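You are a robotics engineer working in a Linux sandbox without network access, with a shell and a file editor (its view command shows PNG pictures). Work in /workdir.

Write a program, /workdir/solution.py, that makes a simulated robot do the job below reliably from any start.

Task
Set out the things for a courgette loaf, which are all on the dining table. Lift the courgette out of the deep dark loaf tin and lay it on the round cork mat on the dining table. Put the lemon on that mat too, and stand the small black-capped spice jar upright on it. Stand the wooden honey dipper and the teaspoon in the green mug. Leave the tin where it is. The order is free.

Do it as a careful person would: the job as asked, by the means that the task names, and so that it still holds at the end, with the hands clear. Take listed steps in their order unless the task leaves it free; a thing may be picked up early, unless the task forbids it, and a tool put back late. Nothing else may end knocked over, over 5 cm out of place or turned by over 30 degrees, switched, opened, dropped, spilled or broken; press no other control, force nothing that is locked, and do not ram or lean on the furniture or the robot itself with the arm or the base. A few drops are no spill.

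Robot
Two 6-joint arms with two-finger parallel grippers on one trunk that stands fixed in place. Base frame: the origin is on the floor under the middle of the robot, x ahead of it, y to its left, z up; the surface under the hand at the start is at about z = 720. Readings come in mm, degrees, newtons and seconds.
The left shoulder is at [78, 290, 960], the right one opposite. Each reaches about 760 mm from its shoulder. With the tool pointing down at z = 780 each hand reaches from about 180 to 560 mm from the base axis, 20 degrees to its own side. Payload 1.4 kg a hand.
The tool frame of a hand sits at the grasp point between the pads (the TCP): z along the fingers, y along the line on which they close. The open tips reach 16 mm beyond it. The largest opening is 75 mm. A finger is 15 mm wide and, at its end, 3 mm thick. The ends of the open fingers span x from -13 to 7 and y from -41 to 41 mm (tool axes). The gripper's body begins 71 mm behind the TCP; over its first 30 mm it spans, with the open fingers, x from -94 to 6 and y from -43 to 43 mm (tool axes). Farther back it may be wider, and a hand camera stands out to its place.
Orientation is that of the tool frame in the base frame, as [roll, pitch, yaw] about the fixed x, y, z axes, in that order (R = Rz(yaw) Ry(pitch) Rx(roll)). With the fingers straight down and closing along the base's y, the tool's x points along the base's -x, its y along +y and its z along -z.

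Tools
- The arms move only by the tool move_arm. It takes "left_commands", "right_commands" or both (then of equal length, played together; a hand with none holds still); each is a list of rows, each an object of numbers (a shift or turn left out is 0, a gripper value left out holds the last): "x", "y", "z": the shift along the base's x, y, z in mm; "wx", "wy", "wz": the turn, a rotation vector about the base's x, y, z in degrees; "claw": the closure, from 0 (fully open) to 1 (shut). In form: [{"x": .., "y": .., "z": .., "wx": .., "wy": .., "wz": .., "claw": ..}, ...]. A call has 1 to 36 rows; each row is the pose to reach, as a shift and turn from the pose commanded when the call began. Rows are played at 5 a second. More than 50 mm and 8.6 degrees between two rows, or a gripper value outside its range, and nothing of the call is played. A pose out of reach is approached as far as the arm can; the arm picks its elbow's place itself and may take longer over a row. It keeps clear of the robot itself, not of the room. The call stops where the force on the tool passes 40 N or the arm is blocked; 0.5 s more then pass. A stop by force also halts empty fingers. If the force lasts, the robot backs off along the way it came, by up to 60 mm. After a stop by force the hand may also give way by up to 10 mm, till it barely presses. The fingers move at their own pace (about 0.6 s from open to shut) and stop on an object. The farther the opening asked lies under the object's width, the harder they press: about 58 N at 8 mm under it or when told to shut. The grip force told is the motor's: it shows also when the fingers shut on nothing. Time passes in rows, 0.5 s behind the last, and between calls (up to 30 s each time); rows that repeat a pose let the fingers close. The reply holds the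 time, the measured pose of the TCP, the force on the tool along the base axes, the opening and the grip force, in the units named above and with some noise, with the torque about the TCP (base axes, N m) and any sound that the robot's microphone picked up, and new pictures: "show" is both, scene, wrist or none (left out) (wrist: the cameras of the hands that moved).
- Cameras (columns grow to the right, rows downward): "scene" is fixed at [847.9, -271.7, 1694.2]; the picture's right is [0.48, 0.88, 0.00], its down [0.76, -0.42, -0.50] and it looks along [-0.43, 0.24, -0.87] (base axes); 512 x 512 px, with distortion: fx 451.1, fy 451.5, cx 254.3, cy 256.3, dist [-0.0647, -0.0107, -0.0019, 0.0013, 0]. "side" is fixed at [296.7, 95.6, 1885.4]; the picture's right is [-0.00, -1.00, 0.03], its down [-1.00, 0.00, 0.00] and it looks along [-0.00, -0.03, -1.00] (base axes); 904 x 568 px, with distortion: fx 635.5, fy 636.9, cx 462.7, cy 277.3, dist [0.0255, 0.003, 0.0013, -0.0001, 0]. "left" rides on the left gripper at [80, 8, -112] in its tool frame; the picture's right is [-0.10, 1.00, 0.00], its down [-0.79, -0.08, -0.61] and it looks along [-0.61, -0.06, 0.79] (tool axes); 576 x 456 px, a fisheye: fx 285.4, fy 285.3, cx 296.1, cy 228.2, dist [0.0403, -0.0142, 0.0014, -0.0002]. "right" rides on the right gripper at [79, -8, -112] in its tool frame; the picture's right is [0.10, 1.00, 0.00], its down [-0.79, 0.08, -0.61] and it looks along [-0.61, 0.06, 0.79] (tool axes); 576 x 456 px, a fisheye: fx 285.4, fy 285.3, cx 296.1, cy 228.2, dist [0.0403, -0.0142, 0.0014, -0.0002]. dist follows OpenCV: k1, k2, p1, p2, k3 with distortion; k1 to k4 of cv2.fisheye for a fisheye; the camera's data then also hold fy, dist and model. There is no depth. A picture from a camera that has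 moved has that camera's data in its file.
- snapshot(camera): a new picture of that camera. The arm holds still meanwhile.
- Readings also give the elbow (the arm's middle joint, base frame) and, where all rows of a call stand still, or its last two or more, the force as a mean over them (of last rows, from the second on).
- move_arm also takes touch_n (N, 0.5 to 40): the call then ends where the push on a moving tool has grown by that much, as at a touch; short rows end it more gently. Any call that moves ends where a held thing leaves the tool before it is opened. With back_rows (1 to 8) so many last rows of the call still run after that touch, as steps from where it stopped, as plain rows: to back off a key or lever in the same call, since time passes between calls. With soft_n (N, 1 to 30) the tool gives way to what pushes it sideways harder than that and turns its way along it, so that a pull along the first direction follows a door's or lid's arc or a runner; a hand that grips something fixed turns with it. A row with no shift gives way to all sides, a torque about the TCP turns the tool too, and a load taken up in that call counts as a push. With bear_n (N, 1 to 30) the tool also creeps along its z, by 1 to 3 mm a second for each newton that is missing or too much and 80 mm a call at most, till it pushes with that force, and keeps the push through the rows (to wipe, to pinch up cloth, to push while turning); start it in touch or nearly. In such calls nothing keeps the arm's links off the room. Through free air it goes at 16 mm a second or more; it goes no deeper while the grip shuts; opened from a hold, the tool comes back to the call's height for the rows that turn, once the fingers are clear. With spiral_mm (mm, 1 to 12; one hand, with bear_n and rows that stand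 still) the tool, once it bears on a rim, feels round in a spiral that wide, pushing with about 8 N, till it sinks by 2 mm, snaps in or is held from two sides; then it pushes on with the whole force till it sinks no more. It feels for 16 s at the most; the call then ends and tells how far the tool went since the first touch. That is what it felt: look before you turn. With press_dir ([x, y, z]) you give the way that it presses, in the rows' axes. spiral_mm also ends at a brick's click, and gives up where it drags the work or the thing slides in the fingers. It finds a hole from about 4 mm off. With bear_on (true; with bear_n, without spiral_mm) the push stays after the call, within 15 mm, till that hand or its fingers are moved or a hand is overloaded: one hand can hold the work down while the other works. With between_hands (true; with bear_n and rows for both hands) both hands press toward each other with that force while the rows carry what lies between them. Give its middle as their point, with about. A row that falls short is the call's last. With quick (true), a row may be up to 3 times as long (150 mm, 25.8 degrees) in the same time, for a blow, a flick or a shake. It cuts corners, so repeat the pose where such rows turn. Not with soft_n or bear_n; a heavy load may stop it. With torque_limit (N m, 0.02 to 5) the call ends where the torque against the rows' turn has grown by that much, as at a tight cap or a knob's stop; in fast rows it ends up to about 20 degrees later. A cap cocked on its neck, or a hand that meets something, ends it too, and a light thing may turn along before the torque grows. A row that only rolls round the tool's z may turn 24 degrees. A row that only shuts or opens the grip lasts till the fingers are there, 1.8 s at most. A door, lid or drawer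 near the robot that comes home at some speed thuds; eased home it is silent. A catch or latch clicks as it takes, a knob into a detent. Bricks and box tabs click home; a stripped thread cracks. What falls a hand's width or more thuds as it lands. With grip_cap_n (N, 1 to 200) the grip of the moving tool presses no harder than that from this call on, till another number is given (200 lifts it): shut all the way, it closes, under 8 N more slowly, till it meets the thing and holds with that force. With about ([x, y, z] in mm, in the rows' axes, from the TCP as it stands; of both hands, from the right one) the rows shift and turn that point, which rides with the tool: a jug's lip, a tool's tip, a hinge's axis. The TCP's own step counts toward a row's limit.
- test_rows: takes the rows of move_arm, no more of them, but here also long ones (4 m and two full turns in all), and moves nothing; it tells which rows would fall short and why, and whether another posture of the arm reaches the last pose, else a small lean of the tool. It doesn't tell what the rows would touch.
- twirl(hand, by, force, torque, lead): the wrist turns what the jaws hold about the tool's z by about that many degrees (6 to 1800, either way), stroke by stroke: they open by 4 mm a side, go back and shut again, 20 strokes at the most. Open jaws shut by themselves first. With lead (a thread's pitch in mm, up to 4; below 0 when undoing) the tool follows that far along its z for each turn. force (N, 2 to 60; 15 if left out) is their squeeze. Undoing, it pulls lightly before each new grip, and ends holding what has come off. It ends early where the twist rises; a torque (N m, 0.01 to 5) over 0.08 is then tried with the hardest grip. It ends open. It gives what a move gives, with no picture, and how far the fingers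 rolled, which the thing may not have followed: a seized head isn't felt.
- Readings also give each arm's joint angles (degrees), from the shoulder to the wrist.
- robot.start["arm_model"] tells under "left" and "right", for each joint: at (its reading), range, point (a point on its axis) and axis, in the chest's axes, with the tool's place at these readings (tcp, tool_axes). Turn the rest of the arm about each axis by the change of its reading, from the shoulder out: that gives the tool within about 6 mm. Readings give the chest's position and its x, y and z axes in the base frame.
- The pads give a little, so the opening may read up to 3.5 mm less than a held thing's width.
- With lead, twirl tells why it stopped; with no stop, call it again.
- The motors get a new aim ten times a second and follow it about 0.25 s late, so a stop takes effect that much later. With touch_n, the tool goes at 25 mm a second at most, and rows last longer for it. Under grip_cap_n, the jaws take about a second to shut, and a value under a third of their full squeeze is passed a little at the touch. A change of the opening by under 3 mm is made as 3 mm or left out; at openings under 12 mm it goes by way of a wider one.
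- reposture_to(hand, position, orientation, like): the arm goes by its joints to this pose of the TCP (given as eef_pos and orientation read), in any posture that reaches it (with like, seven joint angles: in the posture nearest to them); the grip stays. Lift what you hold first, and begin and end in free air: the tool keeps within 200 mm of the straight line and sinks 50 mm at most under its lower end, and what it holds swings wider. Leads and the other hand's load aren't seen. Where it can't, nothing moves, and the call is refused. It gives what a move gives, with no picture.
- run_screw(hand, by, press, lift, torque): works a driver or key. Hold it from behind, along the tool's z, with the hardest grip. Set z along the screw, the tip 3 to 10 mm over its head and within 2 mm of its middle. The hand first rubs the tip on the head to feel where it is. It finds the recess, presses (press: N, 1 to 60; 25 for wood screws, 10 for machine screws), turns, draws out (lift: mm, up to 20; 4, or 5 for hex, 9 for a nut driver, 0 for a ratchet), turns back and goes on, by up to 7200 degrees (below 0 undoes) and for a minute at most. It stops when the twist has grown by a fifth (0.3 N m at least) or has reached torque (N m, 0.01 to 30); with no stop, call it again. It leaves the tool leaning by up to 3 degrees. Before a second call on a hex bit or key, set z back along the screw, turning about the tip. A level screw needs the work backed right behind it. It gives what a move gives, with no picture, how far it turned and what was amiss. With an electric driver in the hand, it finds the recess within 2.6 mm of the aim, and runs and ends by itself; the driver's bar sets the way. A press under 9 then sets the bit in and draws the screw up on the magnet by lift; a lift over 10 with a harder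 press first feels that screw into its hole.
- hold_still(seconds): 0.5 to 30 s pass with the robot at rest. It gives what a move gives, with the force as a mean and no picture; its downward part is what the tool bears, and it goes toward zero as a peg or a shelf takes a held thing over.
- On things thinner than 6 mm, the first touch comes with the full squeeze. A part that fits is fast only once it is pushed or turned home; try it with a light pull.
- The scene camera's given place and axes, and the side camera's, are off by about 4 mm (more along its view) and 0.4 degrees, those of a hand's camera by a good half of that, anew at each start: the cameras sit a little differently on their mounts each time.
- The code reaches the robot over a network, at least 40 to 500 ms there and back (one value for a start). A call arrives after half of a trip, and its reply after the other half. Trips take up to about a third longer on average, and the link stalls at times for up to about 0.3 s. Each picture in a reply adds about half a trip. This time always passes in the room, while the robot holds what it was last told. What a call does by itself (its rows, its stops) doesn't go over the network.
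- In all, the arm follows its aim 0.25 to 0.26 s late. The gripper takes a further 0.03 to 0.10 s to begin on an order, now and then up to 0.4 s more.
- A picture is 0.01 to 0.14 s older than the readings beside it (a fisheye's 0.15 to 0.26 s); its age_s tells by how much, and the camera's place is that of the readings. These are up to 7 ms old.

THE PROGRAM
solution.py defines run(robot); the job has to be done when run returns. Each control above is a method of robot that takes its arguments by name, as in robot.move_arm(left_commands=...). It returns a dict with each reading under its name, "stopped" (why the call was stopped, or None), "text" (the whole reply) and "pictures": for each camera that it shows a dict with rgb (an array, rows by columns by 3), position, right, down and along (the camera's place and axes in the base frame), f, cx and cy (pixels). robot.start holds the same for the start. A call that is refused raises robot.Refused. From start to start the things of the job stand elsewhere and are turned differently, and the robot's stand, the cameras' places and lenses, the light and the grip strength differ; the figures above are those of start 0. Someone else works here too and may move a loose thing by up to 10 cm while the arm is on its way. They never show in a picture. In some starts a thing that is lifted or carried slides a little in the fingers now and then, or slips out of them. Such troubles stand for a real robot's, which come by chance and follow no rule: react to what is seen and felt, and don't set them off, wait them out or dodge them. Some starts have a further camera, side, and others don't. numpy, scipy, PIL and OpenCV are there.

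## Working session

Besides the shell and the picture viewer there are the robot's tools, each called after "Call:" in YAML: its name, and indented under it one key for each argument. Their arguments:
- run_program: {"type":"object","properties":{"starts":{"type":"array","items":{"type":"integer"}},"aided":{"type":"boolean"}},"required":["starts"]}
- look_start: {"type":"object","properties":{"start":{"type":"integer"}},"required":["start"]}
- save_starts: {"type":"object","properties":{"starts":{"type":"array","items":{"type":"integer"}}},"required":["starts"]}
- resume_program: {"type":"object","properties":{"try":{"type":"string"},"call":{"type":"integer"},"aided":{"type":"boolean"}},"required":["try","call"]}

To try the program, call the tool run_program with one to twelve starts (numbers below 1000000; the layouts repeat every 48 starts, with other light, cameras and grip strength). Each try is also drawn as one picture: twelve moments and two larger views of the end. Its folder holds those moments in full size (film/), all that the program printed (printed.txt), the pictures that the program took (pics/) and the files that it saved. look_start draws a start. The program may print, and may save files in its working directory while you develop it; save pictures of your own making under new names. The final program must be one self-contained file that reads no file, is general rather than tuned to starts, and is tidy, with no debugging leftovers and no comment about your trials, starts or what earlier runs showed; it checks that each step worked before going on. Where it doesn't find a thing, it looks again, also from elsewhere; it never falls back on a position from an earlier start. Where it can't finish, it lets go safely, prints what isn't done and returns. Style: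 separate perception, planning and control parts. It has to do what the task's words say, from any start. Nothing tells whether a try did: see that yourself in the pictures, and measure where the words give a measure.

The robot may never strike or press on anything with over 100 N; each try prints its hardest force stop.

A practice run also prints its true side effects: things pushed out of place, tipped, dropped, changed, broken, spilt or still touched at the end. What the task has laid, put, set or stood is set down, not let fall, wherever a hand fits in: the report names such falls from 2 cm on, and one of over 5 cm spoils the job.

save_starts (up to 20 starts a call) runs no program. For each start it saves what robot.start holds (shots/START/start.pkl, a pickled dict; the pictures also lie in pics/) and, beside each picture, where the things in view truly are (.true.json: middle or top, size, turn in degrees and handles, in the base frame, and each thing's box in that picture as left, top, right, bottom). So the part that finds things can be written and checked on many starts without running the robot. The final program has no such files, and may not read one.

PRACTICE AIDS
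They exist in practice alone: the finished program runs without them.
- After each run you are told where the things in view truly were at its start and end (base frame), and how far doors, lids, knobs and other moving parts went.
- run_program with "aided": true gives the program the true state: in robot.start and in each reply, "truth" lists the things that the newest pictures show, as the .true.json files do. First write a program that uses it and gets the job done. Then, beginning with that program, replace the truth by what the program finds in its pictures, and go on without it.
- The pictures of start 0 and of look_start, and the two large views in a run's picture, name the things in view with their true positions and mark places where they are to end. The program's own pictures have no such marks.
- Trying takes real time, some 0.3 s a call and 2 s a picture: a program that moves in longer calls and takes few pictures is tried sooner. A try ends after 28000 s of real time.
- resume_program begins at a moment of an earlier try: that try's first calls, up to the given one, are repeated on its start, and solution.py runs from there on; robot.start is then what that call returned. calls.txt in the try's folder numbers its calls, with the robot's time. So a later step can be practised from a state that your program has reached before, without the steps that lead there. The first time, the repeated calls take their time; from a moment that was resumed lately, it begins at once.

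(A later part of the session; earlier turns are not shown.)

View /workdir/dev/a.png

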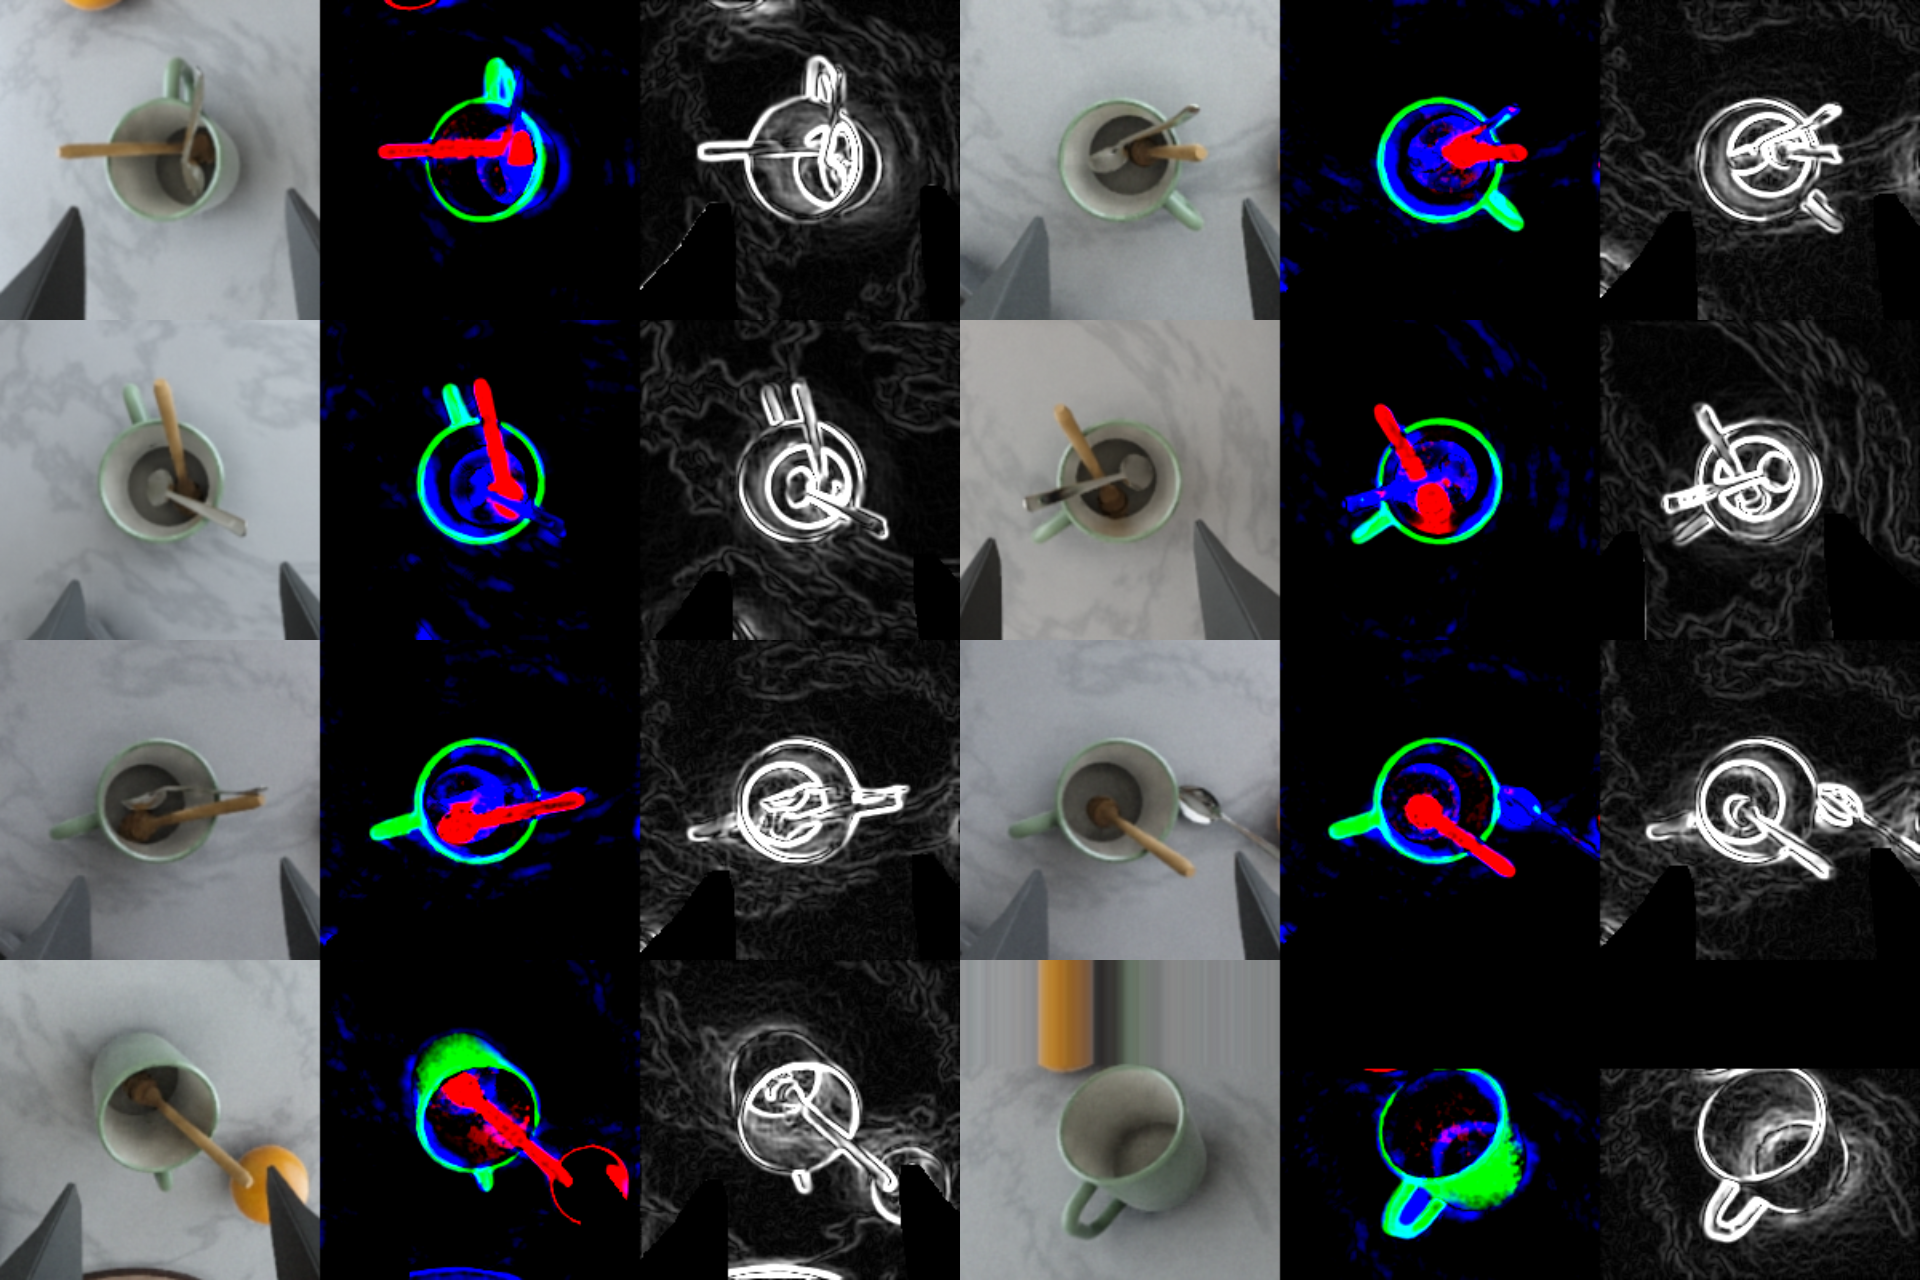

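```bash
cd /workdir/dev; wc -l parts/*; cat build.sh; cat parts/p0_geometry.py
```

```text
   456 parts/p0_geometry.py
   317 parts/p1a_calibration.py
    33 parts/p1b_masks.py
    70 parts/p1c_stub.py
   450 parts/p1c_things.py
   414 parts/p2_planning.py
   152 parts/p3_control.py
   289 parts/p4_job.py
   130 parts/z_log.py
  2311 total
#!/bin/bash
# usage: build.sh stub|dev|final
cd /workdir/dev/parts
case $1 in
 stub) cat p0_geometry.py p1a_calibration.py p1b_masks.py p1c_stub.py p2_planning.py p3_control.py p4_job.py z_log.py;;
 dev) cat p0_geometry.py p1a_calibration.py p1b_masks.py p1c_things.py p2_planning.py p3_control.py p4_job.py z_log.py;;
 final) cat p0_geometry.py p1a_calibration.py p1b_masks.py p1c_things.py p2_planning.py p3_control.py p4_job.py;;
esac > /workdir/solution.py
python3 -m py_compile /workdir/solution.py && wc /workdir/solution.py
"""Set out the things for a courgette loaf.

The file has five parts: geometry (rotations, cameras, the arm, the shapes of
the things), perception (where the hands and the things truly are), planning
(grasps, places and paths), control (driving an arm) and the job itself.
Lengths are in mm, angles in degrees, all in the robot's base frame.
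"""
import copy
from contextlib import suppress
from dataclasses import dataclass, replace

import cv2
import numpy as np
from scipy.optimize import minimize
from scipy.spatial.transform import Rotation

# ----------------------------------------------------------------------------
# Geometry
# ----------------------------------------------------------------------------

X, Y, Z = np.eye(3)
TABLE_Z = 720.0
MAT_Z = 726.0
MAT_RADIUS = 180.0


def dot(a, b):
    return np.einsum("...i,...i", a, b)


def length(v):
    return np.sqrt(dot(v, v))


def unit(v):
    v = np.asarray(v, float)
    return v / np.maximum(length(v), 1e-9)[..., None]


def rotation(vector):
    """Rotation matrices of rotation vectors."""
    vector = np.asarray(vector, float)
    matrices = Rotation.from_rotvec(vector.reshape(-1, 3), degrees=True).as_matrix()
    return matrices.reshape(vector.shape[:-1] + (3, 3))


def turn(axis, angle):
    return rotation(axis * np.asarray(angle, float)[..., None])


def rotation_vector(matrix):
    return Rotation.from_matrix(matrix).as_rotvec(degrees=True)


def apply(matrix, v):
    return (matrix @ np.asarray(v, float)[..., None])[..., 0]


def transposed(matrix):
    return np.swapaxes(matrix, -1, -2)


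def heading(angle):
    angle = np.radians(angle)
    return np.stack([np.cos(angle), np.sin(angle), np.zeros_like(angle)], -1)


def azimuth(v):
    return np.degrees(np.arctan2(v[..., 1], v[..., 0]))


def angle_between(a, b):
    return np.degrees(np.arccos(np.clip(dot(unit(a), unit(b)), -1, 1)))


def grid(*values):
    """Every combination of the values, as one flat array for each argument."""
    return [g.ravel() for g in np.meshgrid(*[np.asarray(v, float) for v in values], indexing="ij")]


def circle(centre, radius, z, count):
    """Points of a level circle and their outward normals."""
    normals = heading(np.arange(count) * 360.0 / count)
    return np.array([centre[0], centre[1], z]) + radius * normals, normals


@dataclass
class Pose:
    """A position and an orientation, or arrays of them."""
    p: np.ndarray
    R: np.ndarray

    def __getitem__(self, index):
        return Pose(self.p[index], self.R[index])

    def __mul__(self, other):
        return Pose(self.p + apply(self.R, other.p), self.R @ other.R)

    def inverse(self):
        return Pose(-apply(transposed(self.R), self.p), transposed(self.R))

    def shifted(self, shift):
        p = self.p + shift
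        return Pose(p, np.broadcast_to(self.R, p.shape + (3,)))

    def nudged(self, change):
        """Shifted and turned a little (three values each), along its own axes."""
        return self * Pose(change[:3], rotation(change[3:]))

    def place(self, points):
        """Points given in this frame, in the base frame."""
        return self.p[..., None, :] + points @ transposed(self.R)

    def towards(self, other, parts):
        """Poses on the straight way to another pose."""
        parts = np.asarray(parts, float)[:, None]
        swing = rotation_vector(other.R @ self.R.T)
        return Pose(self.p + parts * (other.p - self.p), rotation(parts * swing) @ self.R)


class Camera:
    """A picture with its lens and its pose."""

    def __init__(self, picture):
        self.rgb = np.asarray(picture["rgb"])
        axes = np.array([picture["right"], picture["down"], picture["along"]], float).T
        self.pose = Pose(np.array(picture["position"], float), Rotation.from_matrix(axes).as_matrix())
        self.focal = np.array([picture["f"], picture.get("fy", picture["f"])], float)
        self.middle = np.array([picture["cx"], picture["cy"]], float)
        self.dist = np.append(np.array(picture.get("dist", []), float), np.zeros(5))[:5]
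        self.fisheye = picture.get("model") == "fisheye"

    def at(self, pose):
        moved = copy.copy(self)
        moved.pose = pose
        return moved

    def reduced(self, scale):
        small = copy.copy(self)
        small.rgb = cv2.resize(self.rgb, None, fx=scale, fy=scale, interpolation=cv2.INTER_AREA)
        small.focal, small.middle = scale * self.focal, scale * (self.middle + 0.5) - 0.5
        return small

    def window(self, centre, size, scale):
        """A square part of the picture, magnified, and the function that cuts it from a like image."""
        shift = (size - 1) / 2 - scale * centre
        warp = np.column_stack([scale * np.eye(2), shift])
        part = copy.copy(self)
        part.rgb = cv2.warpAffine(cv2.GaussianBlur(self.rgb, (0, 0), 0.4 / min(scale, 1)), warp, (size, size),
                                  borderMode=cv2.BORDER_REPLICATE)
        part.focal, part.middle = scale * self.focal, scale * self.middle + shift
        return part, lambda mask: cv2.warpAffine(mask.astype(np.float32), warp, (size, size)) > 0.99

    def _fisheye_gain(self, angle):
        k, a = self.dist, angle * angle
        return 1 + a * (k[0] + a * (k[1] + a * (k[2] + a * k[3])))

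    def _distorted(self, x, y):
        k1, k2, p1, p2, k3 = self.dist
        r = np.minimum(x * x + y * y, 1.5)
        gain = 1 + r * (k1 + r * (k2 + r * k3))
        return np.stack([x * gain + 2 * p1 * x * y + p2 * (r + 2 * x * x),
                         y * gain + 2 * p2 * x * y + p1 * (r + 2 * y * y)], -1)

    def project(self, points):
        local = (points - self.pose.p) @ self.pose.R
        if self.fisheye:
            radius = length(local[..., :2]) + 1e-9
            angle = np.arctan2(radius, local[..., 2])
            flat = local[..., :2] * (angle * self._fisheye_gain(np.minimum(angle, 1.6)) / radius)[..., None]
        else:
            depth = np.maximum(local[..., 2], 1.0)
            flat = self._distorted(local[..., 0] / depth, local[..., 1] / depth)
        return flat * self.focal + self.middle

    def rays(self, pixels):
        flat = (np.asarray(pixels, float) - self.middle) / self.focal
        if self.fisheye:
            radius = angle = length(flat) + 1e-9
            for _ in range(4):
                angle = radius / self._fisheye_gain(angle)
            local = np.concatenate([flat * (np.sin(angle) / radius)[..., None], np.cos(angle)[..., None]], -1)
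        else:
            ideal = flat
            for _ in range(6):
                ideal = ideal + flat - self._distorted(ideal[..., 0], ideal[..., 1])
            local = unit(np.concatenate([ideal, np.ones_like(ideal[..., :1])], -1))
        return local @ self.pose.R.T

    def on_plane(self, pixels, z):
        """Where the pixels' rays meet a level plane; far away if they miss it."""
        rays = self.rays(pixels)
        return self.pose.p + rays * ((z - self.pose.p[2]) / np.minimum(rays[..., 2], -1e-3))[..., None]

    def shows(self, pixels, border=3):
        height, width = self.rgb.shape[:2]
        inside = ((pixels >= border) & (pixels <= np.array([width, height]) - 1 - border)).all(-1)
        if self.fisheye:
            inside &= length((pixels - self.middle) / self.focal) < 1.06
        return inside

    def pixels(self):
        height, width = self.rgb.shape[:2]
        return np.stack(np.meshgrid(np.arange(width), np.arange(height)), -1).astype(float)


# The arm. Its joints are azimuth, shoulder, elbow, wrist pitch, wrist yaw and
# roll, counted alike on both sides; at zero it points straight up.
SIDE = {"left": 1, "right": -1}
SHOULDER_OFFSET = 20.0
UPPER_ARM = 264.0
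FOREARM = np.array([-60.0, 0.0, 245.0])
WRIST_LINK = 74.0
WRIST_TO_TCP = np.array([44.0, 0.0, 166.3])
JOINT_LOW = np.array([-145.0, -85.0, 27.0, -87.0, -75.0, -117.0])
JOINT_HIGH = np.array([145.0, 115.0, 165.0, 87.0, 75.0, 117.0])
FULL_OPENING = 75.0


class Linkage:
    """An arm's links on its base, which may be a little off its nominal place."""

    def __init__(self, side, base_error=np.zeros(6)):
        self.side = side
        self.base = Pose(np.array([60.0, 300.0 * SIDE[side], 960.0]), np.eye(3)).nudged(base_error)

    def frames(self, q):
        """The elbow, the frame behind the wrist's pitch joint, and the tool."""
        frame = self.base.R @ turn(Z, q[..., 0])
        shoulder = self.base.p + SHOULDER_OFFSET * frame[..., 0]
        elbow = shoulder + UPPER_ARM * (frame @ turn(Y, q[..., 1]))[..., 2]
        wrist = Pose(elbow + frame @ turn(Y, q[..., 1] + q[..., 2]) @ FOREARM, frame @ turn(Y, q[..., 1:4].sum(-1)))
        axes = wrist.R @ turn(X, q[..., 4]) @ turn(Z, q[..., 5])
        return elbow, wrist, Pose(wrist.p + WRIST_LINK * wrist.R[..., 2] + axes @ WRIST_TO_TCP, axes)

    def tool(self, q):
        return self.frames(q)[2]

    def joints(self, tool):
        """Inverse kinematics with the elbow up; NaN where the pose is out of reach."""
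        tool = self.base.inverse() * tool
        centre = tool.p - tool.R @ WRIST_TO_TCP
        swing = np.arctan2(centre[..., 1], centre[..., 0])
        outward = heading(np.degrees(swing))
        fingers = tool.R[..., 2]
        pitch = np.arctan2(dot(fingers, outward), fingers[..., 2]) % (2 * np.pi)
        yaw = np.arcsin(np.clip(-dot(fingers, np.cross(Z, outward)), -1, 1))
        yaw_axis = outward * np.cos(pitch)[..., None] - Z * np.sin(pitch)[..., None]
        roll = np.arctan2(-dot(yaw_axis, tool.R[..., 1]), dot(yaw_axis, tool.R[..., 0]))
        out = length(centre[..., :2]) - SHOULDER_OFFSET - WRIST_LINK * np.sin(pitch)
        up = centre[..., 2] - WRIST_LINK * np.cos(pitch)
        forearm = length(FOREARM)
        cosine = (out ** 2 + up ** 2 - UPPER_ARM ** 2 - forearm ** 2) / (2 * UPPER_ARM * forearm)
        bend = np.arccos(np.where(np.abs(cosine) <= 1, cosine, np.nan))
        shoulder = np.arctan2(out, up) - np.arctan2(forearm * np.sin(bend), UPPER_ARM + forearm * np.cos(bend))
        elbow = bend - np.arctan2(FOREARM[0], FOREARM[2])
        return np.degrees(np.stack([swing, shoulder, elbow, pitch - shoulder - elbow, yaw, roll], -1))

    def torques(self, q, load):
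        """Roughly what each joint bears, in N m, with a load in kg."""
        elbow, wrist, tool = self.frames(q + np.vstack([np.zeros(6), np.eye(6)]))
        hand = tool.p + tool.R @ np.array([-40.0, 0.0, -110.0])
        moment = (1.2 * elbow + wrist.p + 1.1 * hand + load * tool.p)[:, 2]
        return (moment[1:] - moment[0]) * 9.81e-3 / np.radians(1)

    def balls(self, q):
        """Centres and radii of balls that cover the hand's body, the wrist and the forearm."""
        elbow, wrist, tool = self.frames(q)
        body = body_balls(self.side)
        motors = np.array([[-45, 0, WRIST_LINK, 40], [-72, 0, WRIST_LINK, 40], [0, 0, 35, 42], [0, 0, 0, 52]])
        forearm = elbow[..., None, :] + np.array([[0.3], [0.55], [0.8]]) * (wrist.p - elbow)[..., None, :]
        centres = np.concatenate([tool.place(body[:, :3]), wrist.place(motors[:, :3]), forearm], -2)
        return centres, np.concatenate([body[:, 3], motors[:, 3], [55.0] * 3])


NOMINAL = {side: Linkage(side) for side in SIDE}

# A finger, from its tip back: z, the least and greatest x, and its thickness.
FINGER_SECTIONS = np.array([[16, -6, 4, 2.5], [0, -20, 6, 4], [-12, -29, 6, 6], [-30, -43, 6, 13],
                            [-42, -52, 6, 19], [-53, -94, 6, 23], [-68, -94, 6, 23]], float)


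def finger_corners(opening, sign):
    """The corners of one finger's sections, in the tool frame."""
    return np.array([[(x, sign * (opening / 2 + y), z) for x in (back, front) for y in (0, thickness)]
                     for z, back, front, thickness in FINGER_SECTIONS])


def _finger_cover():
    """Balls (x, y, z, radius) that cover one finger of a shut hand."""
    balls = []
    for z in (14, 7, 0, -9, -18, -28, -40):
        back, front, thickness = (np.interp(-z, -FINGER_SECTIONS[:, 0], FINGER_SECTIONS[:, k]) for k in (1, 2, 3))
        radius = max(thickness / 2, 1.5)
        balls += [(x, thickness / 2, z, radius) for x in np.linspace(back + radius, front - radius, 2 if z > -9 else 3)]
    return np.array(balls + [(x, 11.5, -61, 12.5) for x in (-4, -24, -44, -64, -84)])


FINGER_COVER = _finger_cover()


def finger_balls(opening):
    """Centres in the tool frame and radii of balls that cover both fingers."""
    one = FINGER_COVER[:, :3] + np.asarray(opening, float)[..., None, None] / 2 * Y
    return np.concatenate([one, one * [1, -1, 1]], -2), np.tile(FINGER_COVER[:, 3], 2)


def body_balls(side):
    """Balls that cover the rest of the hand and its camera."""
    balls = [(x, y, -83, 17) for x in (-8, -32, -56, -80) for y in (-29, 0, 29)]
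    balls += [(-44, 0, z, 34) for z in (-112, -139, -166)]
    balls += [(x, 8 * SIDE[side], -120, radius) for x, radius in ((5, 10), (30, 10), (55, 10), (84, 19))]
    return np.array(balls, float)


# The things, as outlines turned about their axis: (place along it, radius).
OUTLINES = {name: np.array(outline, float) for name, outline in {
    "courgette": [(-104, 11), (-98, 19.5), (-70, 23.5), (0, 21.5), (55, 19.5), (78, 15.5), (91, 9.5), (104, 5)],
    "lemon": [(-39, 5), (-31, 17), (-22, 23.8), (-11, 27.6), (0, 28.8), (11, 27.6), (22, 23.8), (31, 17), (39, 5)],
    "orange": [(-35, 8), (-29, 22), (-17, 33.5), (0, 38), (17, 33.5), (29, 22), (35, 8)],
    "jar": [(-42.5, 21), (9, 22), (23, 16), (25.5, 18.5), (42.5, 18.5)],
    "dipper": [(-70, 2), (-64, 4.2), (22, 3.6), (35, 8), (39, 11), (57, 11.5), (66, 5.5), (70, 2)],
    "spoon": [(-70, 3), (-64, 4.4), (20, 2.3), (27, 5), (35, 12), (47, 14.8), (60, 12), (70, 4)],
    "mug": [(-44, 36), (-38, 37.5), (44, 38)],
    "mat": [(-3, MAT_RADIUS), (3, MAT_RADIUS)],
}.items()}
UTENSILS = ("spoon", "dipper")
TIN_RIM = np.array([125.0, 65.0, 35.0])
TIN_BOTTOM = TABLE_Z + 4
TIN_FLOOR = np.array([100.0, 42.0])
TIN_FLARE = np.array([15.0, 13.0])
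MUG_INNER_RADIUS = 34.5
MUG_FLOOR = TABLE_Z + 6
MUG_RIM = TABLE_Z + 88
MUG_HANDLE = np.array([[28, 48, 9], [24, 64, 9], [10, 71, 9], [-6, 71, 9], [-22, 62, 9]], float)
BEAM_CENTRE = np.array([46.5, 0.0, 828.5])
BEAM_HALF = np.array([120.0, 431.0, 30.0])


@dataclass
class Thing:
    """A thing's middle, its axis and a direction across it: that of the mug's
    handle, or of the width of the spoon's bowl or of the tin."""
    name: str
    centre: np.ndarray
    axis: np.ndarray
    across: np.ndarray

    @classmethod
    def at(cls, name, frame):
        return cls(name, frame.p, frame.R[:, 0], frame.R[:, 1])

    @property
    def outline(self):
        return OUTLINES[self.name]

    @property
    def upright(self):
        return self.axis[2] > 0.9

    @property
    def size(self):
        """The radius of a ball round it."""
        return {"tin": length(TIN_RIM), "mug": 88.0}.get(self.name) or length(self.outline).max()

    def radius_at(self, along):
        return np.interp(along, *self.outline.T)

    def frame(self):
        return Pose(self.centre, np.stack([self.axis, self.across, np.cross(self.axis, self.across)], -1))

    def moved(self, pose):
        """This thing, given in the pose's frame, in the base frame."""
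        return Thing.at(self.name, pose * self.frame())

    def ends(self):
        return self.centre + np.outer(self.outline[[0, -1], 0], self.axis)

    def balls(self):
        """Balls (place along the axis, radius) that fill the thing."""
        end = self.outline[-1, 0]
        along = np.linspace(-end, end, 15)[1:-1]
        return along, np.minimum(self.radius_at(along), end - np.abs(along) + 2)

    def lowest(self):
        along, radius = self.outline.T
        if self.name == "spoon":
            radius = radius * 0.45
        return (self.centre[2] + along * self.axis[2] - radius * length(self.axis[:2])).min()

    def highest(self):
        if self.name == "tin":
            return self.centre[2] + TIN_RIM[2]
        along, radius = self.outline.T
        return (self.centre[2] + along * self.axis[2] + radius * length(self.axis[:2])).max()

    def resting(self, z):
        return replace(self, centre=self.centre + Z * (z - self.lowest()))

    def distance(self, points):
        """How far the points are outside the thing."""
        if self.name == "tin":
            local = np.abs((points - self.centre) @ self.frame().R)
            height = points[..., 2] - TIN_BOTTOM
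            hollow = (TIN_FLOOR + TIN_FLARE * (height / 66)[..., None] - local[..., :2]).min(-1)
            return np.maximum(box_distance(local - TIN_RIM), np.minimum(hollow, height))
        along = (points - self.centre) @ self.axis
        across = np.sqrt(np.maximum(dot(points - self.centre, points - self.centre) - along ** 2, 0))
        radial = across - self.radius_at(along)
        if self.name == "mug":
            radial = np.maximum(radial, MUG_INNER_RADIUS - across)
        distance = box_distance(np.stack([radial, np.abs(along) - self.outline[-1, 0]], -1))
        if self.name == "mug":
            for up, out, radius in MUG_HANDLE:
                distance = np.minimum(distance, length(points - self.centre - up * Z - out * self.across) - radius)
        return distance


@dataclass
class Capsule:
    """A rounded rod."""
    first: np.ndarray
    last: np.ndarray
    radius: float

    def distance(self, points):
        way = self.last - self.first
        part = np.clip((points - self.first) @ way / (way @ way), 0, 1)
        return length(points - self.first - part[..., None] * way) - self.radius


def box_distance(excess):
    return length(np.maximum(excess, 0)) + np.minimum(excess.max(-1), 0)


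def behind_box(eye, points, centre, half):
    """Whether a box stands between the eye and the points."""
    way = points - eye + 1e-9
    first, second = ((centre + sign * half - eye) / way for sign in (-1, 1))
    enters, leaves = np.minimum(first, second).max(-1), np.maximum(first, second).min(-1)
    return (enters < leaves) & (enters < 1) & (leaves > 0)


def behind_beam(eye, points):
    return behind_box(eye, points, BEAM_CENTRE, BEAM_HALF - 1)


def lying(name, xy, direction, z=TABLE_Z):
    """A thing at rest on its side; the dipper's thick head lifts that end."""
    axis = unit(heading(direction) + (0.068 if name == "dipper" else 0.0) * Z)
    thing = Thing(name, np.array([xy[0], xy[1], z + TIN_RIM[2]]), axis, heading(direction + 90))
    return thing if name == "tin" else thing.resting(z)


def standing(name, xy, direction=0.0, z=TABLE_Z):
    return Thing(name, np.array([xy[0], xy[1], z]), Z, heading(direction)).resting(z)
```

```bash
cd /workdir/dev; cat parts/p1a_calibration.py parts/p1b_masks.py
```

```text
# ----------------------------------------------------------------------------
# Perception: where the cameras and the hands truly are
# ----------------------------------------------------------------------------

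TABLE_RADIUS = 567.0
PATCH = 16


def blur(image, sigma):
    return cv2.GaussianBlur(image, (0, 0), sigma)


def grown(mask, pixels):
    """The mask widened, or narrowed if pixels is negative."""
    kernel = np.ones((2 * abs(pixels) + 1,) * 2, np.uint8)
    return (cv2.dilate if pixels > 0 else cv2.erode)(mask.astype(np.uint8), kernel) > 0


def sample(image, pixels):
    flat = np.asarray(pixels, np.float32).reshape(-1, pixels.shape[-2], 2)
    if not flat.size:
        return np.zeros(pixels.shape[:-1], np.float32)
    return cv2.remap(np.asarray(image, np.float32), flat, None, cv2.INTER_LINEAR).reshape(pixels.shape[:-1])


def masked_blur(image, mask, sigma):
    weight = mask.astype(np.float32)
    return blur(image * weight, sigma) / (blur(weight, sigma) + 1e-4)


def log_grey(rgb):
    return np.log(rgb.astype(np.float32).mean(-1) + 5)


def log_colours(rgb, sigma):
    """Brightness, red against green and blue against green, as logarithms."""
    logs = np.log(blur(rgb.astype(np.float32), sigma) + 5)
    return np.stack([logs.mean(-1), logs[..., 0] - logs[..., 1], logs[..., 2] - logs[..., 1]], -1)


def bare_marble(rgb, table):
    """Those of the table's pixels that show nothing but its top, and their colour."""
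    colours = log_colours(rgb, 1.0)
    if table.sum() < 200:
        return np.zeros_like(table), np.array([4.8, 0.0, 0.03])
    light = colours[..., 0]
    white = np.median(colours[table & (light >= np.median(light[table]))], 0)
    smooth = np.abs(blur(light, 0.7) - blur(light, 2.0)) < 0.035
    bare = table & smooth & (length(colours[..., 1:] - white[1:]) < 0.09) & (light > white[0] - 0.9)
    return grown(grown(bare, -3), 2), white


def texture(grey, mask, sigma):
    """The fine pattern within the mask, brought to an even contrast."""
    pattern = (masked_blur(grey, mask, sigma) - masked_blur(grey, mask, 7)) * mask
    return pattern / np.sqrt(blur(pattern * pattern, 10) + 0.006 ** 2)


def find_disc(camera, inside, radius, z):
    """The centre of the level disc that covers a mask best, refined on the picture's edges."""
    x, y = np.meshgrid(np.arange(-400.0, 1800, 8), np.arange(-1200.0, 1200, 8))
    pixels = camera.project(np.stack([x, y, np.full_like(x, z)], -1))
    votes = (2 * sample(inside, pixels) - 1) * camera.shows(pixels)
    span = 8 * np.arange(-(radius // 8) - 6, radius // 8 + 7)
    away = np.hypot(*np.meshgrid(span, span))
    kernel = np.where(away < radius, 1.0, np.where(away < radius + 45, -1.5, 0.0))
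    best = cv2.filter2D(votes, -1, kernel, borderType=cv2.BORDER_CONSTANT).argmax()
    centres = np.column_stack(grid(x.flat[best] + np.arange(-24, 25, 2), y.flat[best] + np.arange(-24, 25, 2), [0]))
    rim, normals = circle((0, 0), radius, z, 150)
    inner, outer = (camera.project(centres[:, None] + rim + side * normals) for side in (-4, 4))
    grey = blur(log_grey(camera.rgb), 1.5)
    step = np.abs(sample(grey, inner) - sample(grey, outer)) * camera.shows(inner) * camera.shows(outer)
    return centres[np.minimum(step, 0.25).sum(-1).argmax(), :2]


def find_mat_and_table(camera):
    """The middle of the round patch of cork, and that of the round top on which it lies."""
    colours = log_colours(camera.rgb, 2.0)
    warmth = colours[..., 1] - colours[..., 2]
    warmth = warmth - np.percentile(warmth, 15)
    mat = find_disc(camera, (warmth > 0.22) & (warmth < 0.7), MAT_RADIUS - 3, MAT_Z)
    from_mat = length(camera.on_plane(camera.pixels(), MAT_Z)[..., :2] - mat)
    white = bare_marble(camera.rgb, (from_mat > MAT_RADIUS + 10) & (from_mat < MAT_RADIUS + 50))[1]
    marble = (length(colours[..., 1:] - white[1:]) < 0.055) & (colours[..., 0] > white[0] - 0.5)
    return mat, find_disc(camera, marble | (from_mat < MAT_RADIUS + 10), TABLE_RADIUS, TABLE_Z)


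class Calibration:
    """A Kalman filter for the errors of the arms' readings and of the cameras' places.

    The scene camera's picture serves as a map of the table top. Each picture
    of a hand's camera is matched to that map, by the pattern of the marble and
    the cork and by the rims of the table and the mat."""

    ARM_SPREADS = {"offset": [1.0, 1.2, 1.5, 3.5, 2.5, 2.5], "gain": [0.3] * 6,
                   "sag": [0.01, 0.1, 0.2, 0.6, 0.5, 0.4], "wander": [0.1, 0.1, 0.12, 0.25, 0.25, 0.3],
                   "base": [11, 9, 8, 0.5, 1.1, 0.2], "mount": [2.0, 2.0, 2.4, 0.22, 0.22, 0.22]}
    USUAL_JOINTS = np.array([0.0, 20.0, 100.0, 30.0, 0.0, 0.0])

    def __init__(self):
        spreads = {"scene": [4, 4, 6, 0.4, 0.4, 0.4], "table": [8, 8, 8], "mat": [6, 6]}
        spreads.update({(side, part): spread for side in SIDE for part, spread in self.ARM_SPREADS.items()})
        ends = np.cumsum([len(spread) for spread in spreads.values()])
        self.slots = {key: np.arange(end - len(spread), end) for (key, spread), end in zip(spreads.items(), ends)}
        self.state = np.zeros(ends[-1])
        self.covariance = np.diag(np.concatenate(list(spreads.values())) ** 2)
        self.load = dict.fromkeys(SIDE, 0.0)
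        self.last_joints = dict.fromkeys(SIDE, self.USUAL_JOINTS)
        self.map = None

    def part(self, key, state=None):
        return (self.state if state is None else state)[self.slots[key]]

    def _likeness(self, side, q):
        return np.exp(-(length(q - self.last_joints[side]) / 40) ** 2)

    def _error_terms(self, side, q):
        return {"offset": 1.0, "gain": (q - self.USUAL_JOINTS) / 50, "wander": self._likeness(side, q),
                "sag": NOMINAL[side].torques(q, self.load[side])}

    def joint_error(self, side, q):
        """What has to be added to the joints' readings."""
        return sum(term * self.part((side, name)) for name, term in self._error_terms(side, q).items())

    def linkage(self, side, state=None):
        return Linkage(side, self.part((side, "base"), state))

    def scene_camera(self, camera, state=None):
        return camera.at(camera.pose.nudged(self.part("scene", state)))

    def hand_camera(self, side, camera, q, state=None, terms=None):
        terms = terms or self._error_terms(side, q)
        error = sum(term * self.part((side, name), state) for name, term in terms.items())
        return camera.at(self.linkage(side, state).tool(q + error) * self.mounted(side, camera, q, state).pose)

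    def mounted(self, side, camera, q, state=None):
        """A hand's camera in the frame of its tool."""
        given = NOMINAL[side].tool(q).inverse() * camera.pose
        return camera.at(given.nudged(self.part((side, "mount"), state)))

    def edge_room(self, xy):
        table = self.part("table")
        return table[2] - length(xy - table[:2])

    def ground(self, camera, state=None):
        """For each pixel, the point of the table or the mat behind it, and masks of these two."""
        pixels = camera.pixels()
        rays = camera.rays(pixels)
        step = rays / np.minimum(rays[..., 2:], -1e-3)
        points, cork = (camera.pose.p + step * (z - camera.pose.p[2]) for z in (TABLE_Z, MAT_Z))
        from_mat = length(cork[..., :2] - self.part("mat", state))
        seen = camera.shows(pixels) & (rays[..., 2] < -0.25) & ~behind_beam(camera.pose.p, points)
        mat = seen & (from_mat < MAT_RADIUS - 20)
        table = seen & (from_mat > MAT_RADIUS + 8) & (self.edge_room(points[..., :2]) > 10)
        points[mat] = cork[mat]
        return points, table, mat

    def take_map(self, camera, hidden):
        """Finds the table and the mat in the scene camera's picture and keeps it as the map."""
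        mat, table = find_mat_and_table(camera)
        self.state[self.slots["table"]] = [*table, TABLE_RADIUS]
        self.state[self.slots["mat"]] = mat
        self._filter(lambda state: self.scene_camera(camera, state), hidden, ["scene"])
        _, table, mat = self.ground(self.scene_camera(camera))
        self.map = camera, log_grey(camera.rgb), (bare_marble(camera.rgb, table & ~hidden)[0] | mat) & ~hidden

    def register(self, side, camera, q, hidden):
        """Learns from a picture of a hand's camera. Tells whether it matched the map."""
        wander, kept = self.slots[side, "wander"], 0.9 * self._likeness(side, q)
        self.state[wander] *= kept
        self.covariance[wander] *= kept
        self.covariance[:, wander] *= kept
        self.covariance[wander, wander] += (1 - kept ** 2) * np.square(self.ARM_SPREADS["wander"])
        self.last_joints[side] = q
        terms = self._error_terms(side, q)
        scale = np.clip((camera.pose.p[2] - TABLE_Z) / 330, 0.4, 1)
        camera = camera.reduced(scale)
        hidden = cv2.resize(hidden.astype(np.float32), None, fx=scale, fy=scale, interpolation=cv2.INTER_AREA) > 0
        return self._filter(lambda state: self.hand_camera(side, camera, q, state, terms), hidden,
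                            ["scene"] + [(side, part) for part in self.ARM_SPREADS])

    def _rims(self, state, eye):
        """Points on the rims of the table and the mat and on the beam's front edges, with their normals."""
        table = self.part("table", state)
        beam = BEAM_CENTRE + BEAM_HALF * np.column_stack(grid([1], np.linspace(-0.95, 0.95, 30), [-1, 1]))
        mat, outward = circle(self.part("mat", state), MAT_RADIUS, MAT_Z, 60)
        mat[:, 2] -= 3 + 3 * np.tanh(dot(eye - mat, outward) / 30)
        rims = circle(table, table[2], TABLE_Z, 240), (mat, outward), (beam, np.tile(X, (len(beam), 1)))
        return np.vstack([rim[0] for rim in rims]), np.vstack([rim[1] for rim in rims])

    def _rim_cues(self, camera, state, hidden, reach):
        """Which points of the rims are in view, their normals in the picture, and
        how strong an edge lies at each step along these."""
        points, outward = self._rims(state, camera.pose.p)
        pixels = camera.project(points)
        tangents = unit(camera.project(points + np.cross(Z, outward)) - pixels)
        covered = (sample(grown(hidden, 3), pixels) > 0) | behind_beam(camera.pose.p, points)
        shown = np.flatnonzero(camera.shows(pixels, 6) & ~covered)
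        normals = tangents[shown, ::-1] * [1, -1]
        grey = blur(camera.rgb.astype(np.float32).mean(-1), 0.8 + reach / 30)
        profile = sample(grey, pixels[shown, None] + np.arange(-reach - 1, reach + 2)[:, None] * normals[:, None])
        return shown, normals, np.abs(profile[:, 2:] - profile[:, :-2]) / (profile.mean(-1, keepdims=True) + 5)

    def _patch_cues(self, camera, state, hidden, reach):
        """Patches of the map (pixel and height), the directions in which each has a
        pattern, and how well it matches the picture at each shift."""
        patches, firmness, scores = [], [], []
        if self.map is not None:
            map_camera, map_grey, map_mask = self.map
            points, table, mat = self.ground(camera, state)
            source = self.scene_camera(map_camera, state).project(points)
            known = (sample(map_mask, source) > 0.99) & (table | mat)
            bare, white = bare_marble(camera.rgb, grown(table | mat, reach) & ~hidden)
            warmth = (log_colours(camera.rgb, 1.5) - white) @ np.array([0, 1, -1])
            bare |= grown((warmth > 0.15) & (warmth < 0.6) & grown(mat, reach) & ~hidden, -4)
            margin = PATCH + reach
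            expected = np.pad(texture(sample(map_grey, source), known, 1.0), PATCH)
            seen = np.pad(texture(log_grey(camera.rgb), bare, 1.5), margin)
            step = 8 + len(hidden) // 38
            for row, column in 8 + step * np.argwhere((known & bare)[8::step, 8::step]):
                patch = expected[row:row + 2 * PATCH + 1, column:column + 2 * PATCH + 1]
                if (patch * patch).mean() > 0.2:
                    window = seen[row:row + 2 * margin + 1, column:column + 2 * margin + 1]
                    scores.append(cv2.matchTemplate(window, patch, cv2.TM_CCORR) / patch.size)
                    slopes = np.reshape(np.gradient(patch)[::-1], (2, -1))
                    tensor = slopes @ slopes.T
                    firmness.append(np.linalg.cholesky(2 * tensor / np.trace(tensor) + 1e-6 * np.eye(2)).T)
                    patches.append([*source[row, column], points[row, column, 2]])
        return (np.reshape(patches, (-1, 3)), np.reshape(firmness, (-1, 2, 2)),
                np.reshape(scores, (-1, 2 * reach + 1, 2 * reach + 1)))

    def _pixel_slopes(self, camera_for, state, slots, rims, patches):
        """How the rim points and the patches move in the picture with each value of the state."""
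        def pixels(state):
            camera = camera_for(state)
            points = self._rims(state, camera.pose.p)[0][rims]
            if len(patches):
                on_table = self.scene_camera(self.map[0], state).on_plane(patches[:, :2], patches[:, 2])
                points = np.vstack([points, on_table])
            return camera.project(points)

        middle = pixels(state)
        slopes = np.zeros(middle.shape + state.shape)
        for slot in slots:
            slopes[..., slot] = (pixels(state + 0.01 * (np.arange(len(state)) == slot)) - middle) / 0.01
        return slopes[:len(rims)], slopes[len(rims):]

    def _modes(self, slopes):
        """The six likely changes of the state that move the picture most."""
        root = np.linalg.cholesky(self.covariance)
        return root @ np.linalg.svd(slopes.reshape(-1, len(root)) @ root, full_matrices=False)[2][:6].T

    def _search(self, rim_slopes, edges, patch_slopes, scores, reach):
        """The change of the state under which most cues agree, by guided random sampling."""
        modes = self._modes(np.vstack([rim_slopes, patch_slopes.reshape(-1, len(self.state))]))
        edges = 0.4 * np.minimum(edges / 0.08, 1)
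        random, mean, covariance = np.random.default_rng(0), np.zeros(6), 1.3 * np.eye(6)
        for count in [5000] + [1200] * 7:
            draws = random.multivariate_normal(mean, covariance, count)
            along, shifts = (np.clip(np.rint(slopes @ modes @ draws.T).astype(int) + reach, 0, 2 * reach)
                             for slopes in (rim_slopes, patch_slopes))
            value = (np.take_along_axis(edges, along, 1).sum(0) - 0.3 * dot(draws, draws)
                     + scores[np.arange(len(scores))[:, None], shifts[:, 1], shifts[:, 0]].sum(0))
            best = draws[np.argsort(-value)[:60]]
            mean, covariance = best[:15].mean(0), 1.5 * np.cov(best.T)
        return modes @ best[0]

    def _filter(self, camera_for, hidden, parts):
        slots = np.concatenate([self.slots[key] for key in parts + ["table", "mat"]])
        state, information = self.state, np.linalg.inv(self.covariance)
        rims = self._rim_cues(camera_for(state), state, hidden, 1)[0]
        slopes = self._pixel_slopes(camera_for, state, slots, rims, np.zeros((0, 3)))[0]
        spread = np.sqrt(dot(slopes @ self.covariance, slopes).sum(-1))
        first = int(np.clip(2.5 * np.median(spread), 5, 48)) if len(rims) else 8
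        for reach in [first, 6, 4] if first > 8 else [first, 4]:
            camera = camera_for(state)
            rims, normals, edges = self._rim_cues(camera, state, hidden, reach)
            patches, firmness, scores = self._patch_cues(camera, state, hidden, reach)
            if len(rims) + 2 * len(patches) < 20:
                return False
            rim_slopes, patch_slopes = self._pixel_slopes(camera_for, state, slots, rims, patches)
            rim_slopes = np.einsum("ni,nik->nk", normals, rim_slopes)
            if reach > 8:
                state = state + self._search(rim_slopes, edges, patch_slopes, scores, reach)
                continue
            rim_shifts, rim_found = peaks(edges, 0.05)
            patch_shifts, patch_found = peaks(scores, 0.15)
            slopes = np.vstack([rim_slopes[rim_found], *(firmness @ patch_slopes)[patch_found]])
            shifts = np.append(rim_shifts[rim_found], apply(firmness, patch_shifts[:, ::-1])[patch_found])
            shifts, misses = shifts + slopes @ (state - self.state), shifts
            for scale in (3.0, 2.0, 1.2, 1.0, 1.0):
                weighted = slopes.T / (1 + (misses / scale) ** 2) / 2.0 ** 2
                covariance = np.linalg.inv(information + weighted @ slopes)
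                change = covariance @ weighted @ shifts
                misses = shifts - slopes @ change
            state = self.state + change
        agreeing = (np.abs(misses) < 1.2).sum()
        if agreeing < max(0.4 * (len(rims) + 2 * len(patches)), 50 if first > 20 else 15):
            return False
        self.state, self.covariance = state, (covariance + covariance.T) / 2
        return True


def peaks(scores, least):
    """For each row or square of scores, where its peak lies from its middle, and whether it has one."""
    count, shape = len(scores), np.array(scores.shape[1:])
    best = np.column_stack(np.unravel_index(scores.reshape(count, shape.prod()).argmax(1), shape))
    inner = np.clip(best, 1, shape - 2)

    def at(places):
        return scores[(np.arange(count), *places.T)]

    fine = [(at(inner - step) - at(inner + step)) / (2 * (at(inner - step) + at(inner + step)) - 4 * at(inner) - 1e-9)
            for step in np.eye(len(shape), dtype=int)]
    return inner + np.column_stack(fine) - shape // 2, (best == inner).all(1) & (at(best) > least)


def fill(mask, pixels, value=1):
    """Fills the convex hull of the pixels."""
    corners = np.rint(np.clip(pixels, -2000, 2000) * 16).astype(np.int32).reshape(-1, 2)
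    cv2.fillConvexPoly(mask, cv2.convexHull(corners), value, cv2.LINE_8, 4)


def hand_mask(mounted, opening):
    """What its own hand hides from a camera, given in the tool's frame."""
    mask = np.zeros(mounted.rgb.shape[:2], np.uint8)
    for sign in (-1, 1):
        sections = mounted.project(finger_corners(opening, sign))
        for pair in zip(sections, sections[1:]):
            fill(mask, np.array(pair))
    mask[int(mounted.project(np.array([6.0, 0.0, -56.0]))[1]):] = 1
    return grown(mask, 4)


def arms_mask(camera, arms):
    """What the arms (linkage, joints and opening) hide from a camera."""
    mask = np.zeros(camera.rgb.shape[:2], np.uint8)
    for linkage, q, opening in arms:
        elbow, wrist, tool = linkage.frames(q)
        centres, radii = linkage.balls(q)
        links = np.vstack([np.linspace(linkage.base.p, elbow, 6), np.linspace(elbow, wrist.p, 6)])
        centres, radii = np.vstack([centres, links]), np.append(radii, [55.0] * len(links))
        sizes = camera.focal[0] * radii / np.maximum((centres - camera.pose.p) @ camera.pose.R[:, 2], 60)
        for pixel, size in zip(np.clip(camera.project(centres), -2000, 2000), sizes):
            cv2.circle(mask, (round(pixel[0]), round(pixel[1])), int(size) + 2, 1, -1)
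        for sign in (-1, 1):
            fill(mask, camera.project(tool.place(finger_corners(opening, sign).reshape(-1, 3))))
    return grown(mask, 1)
```

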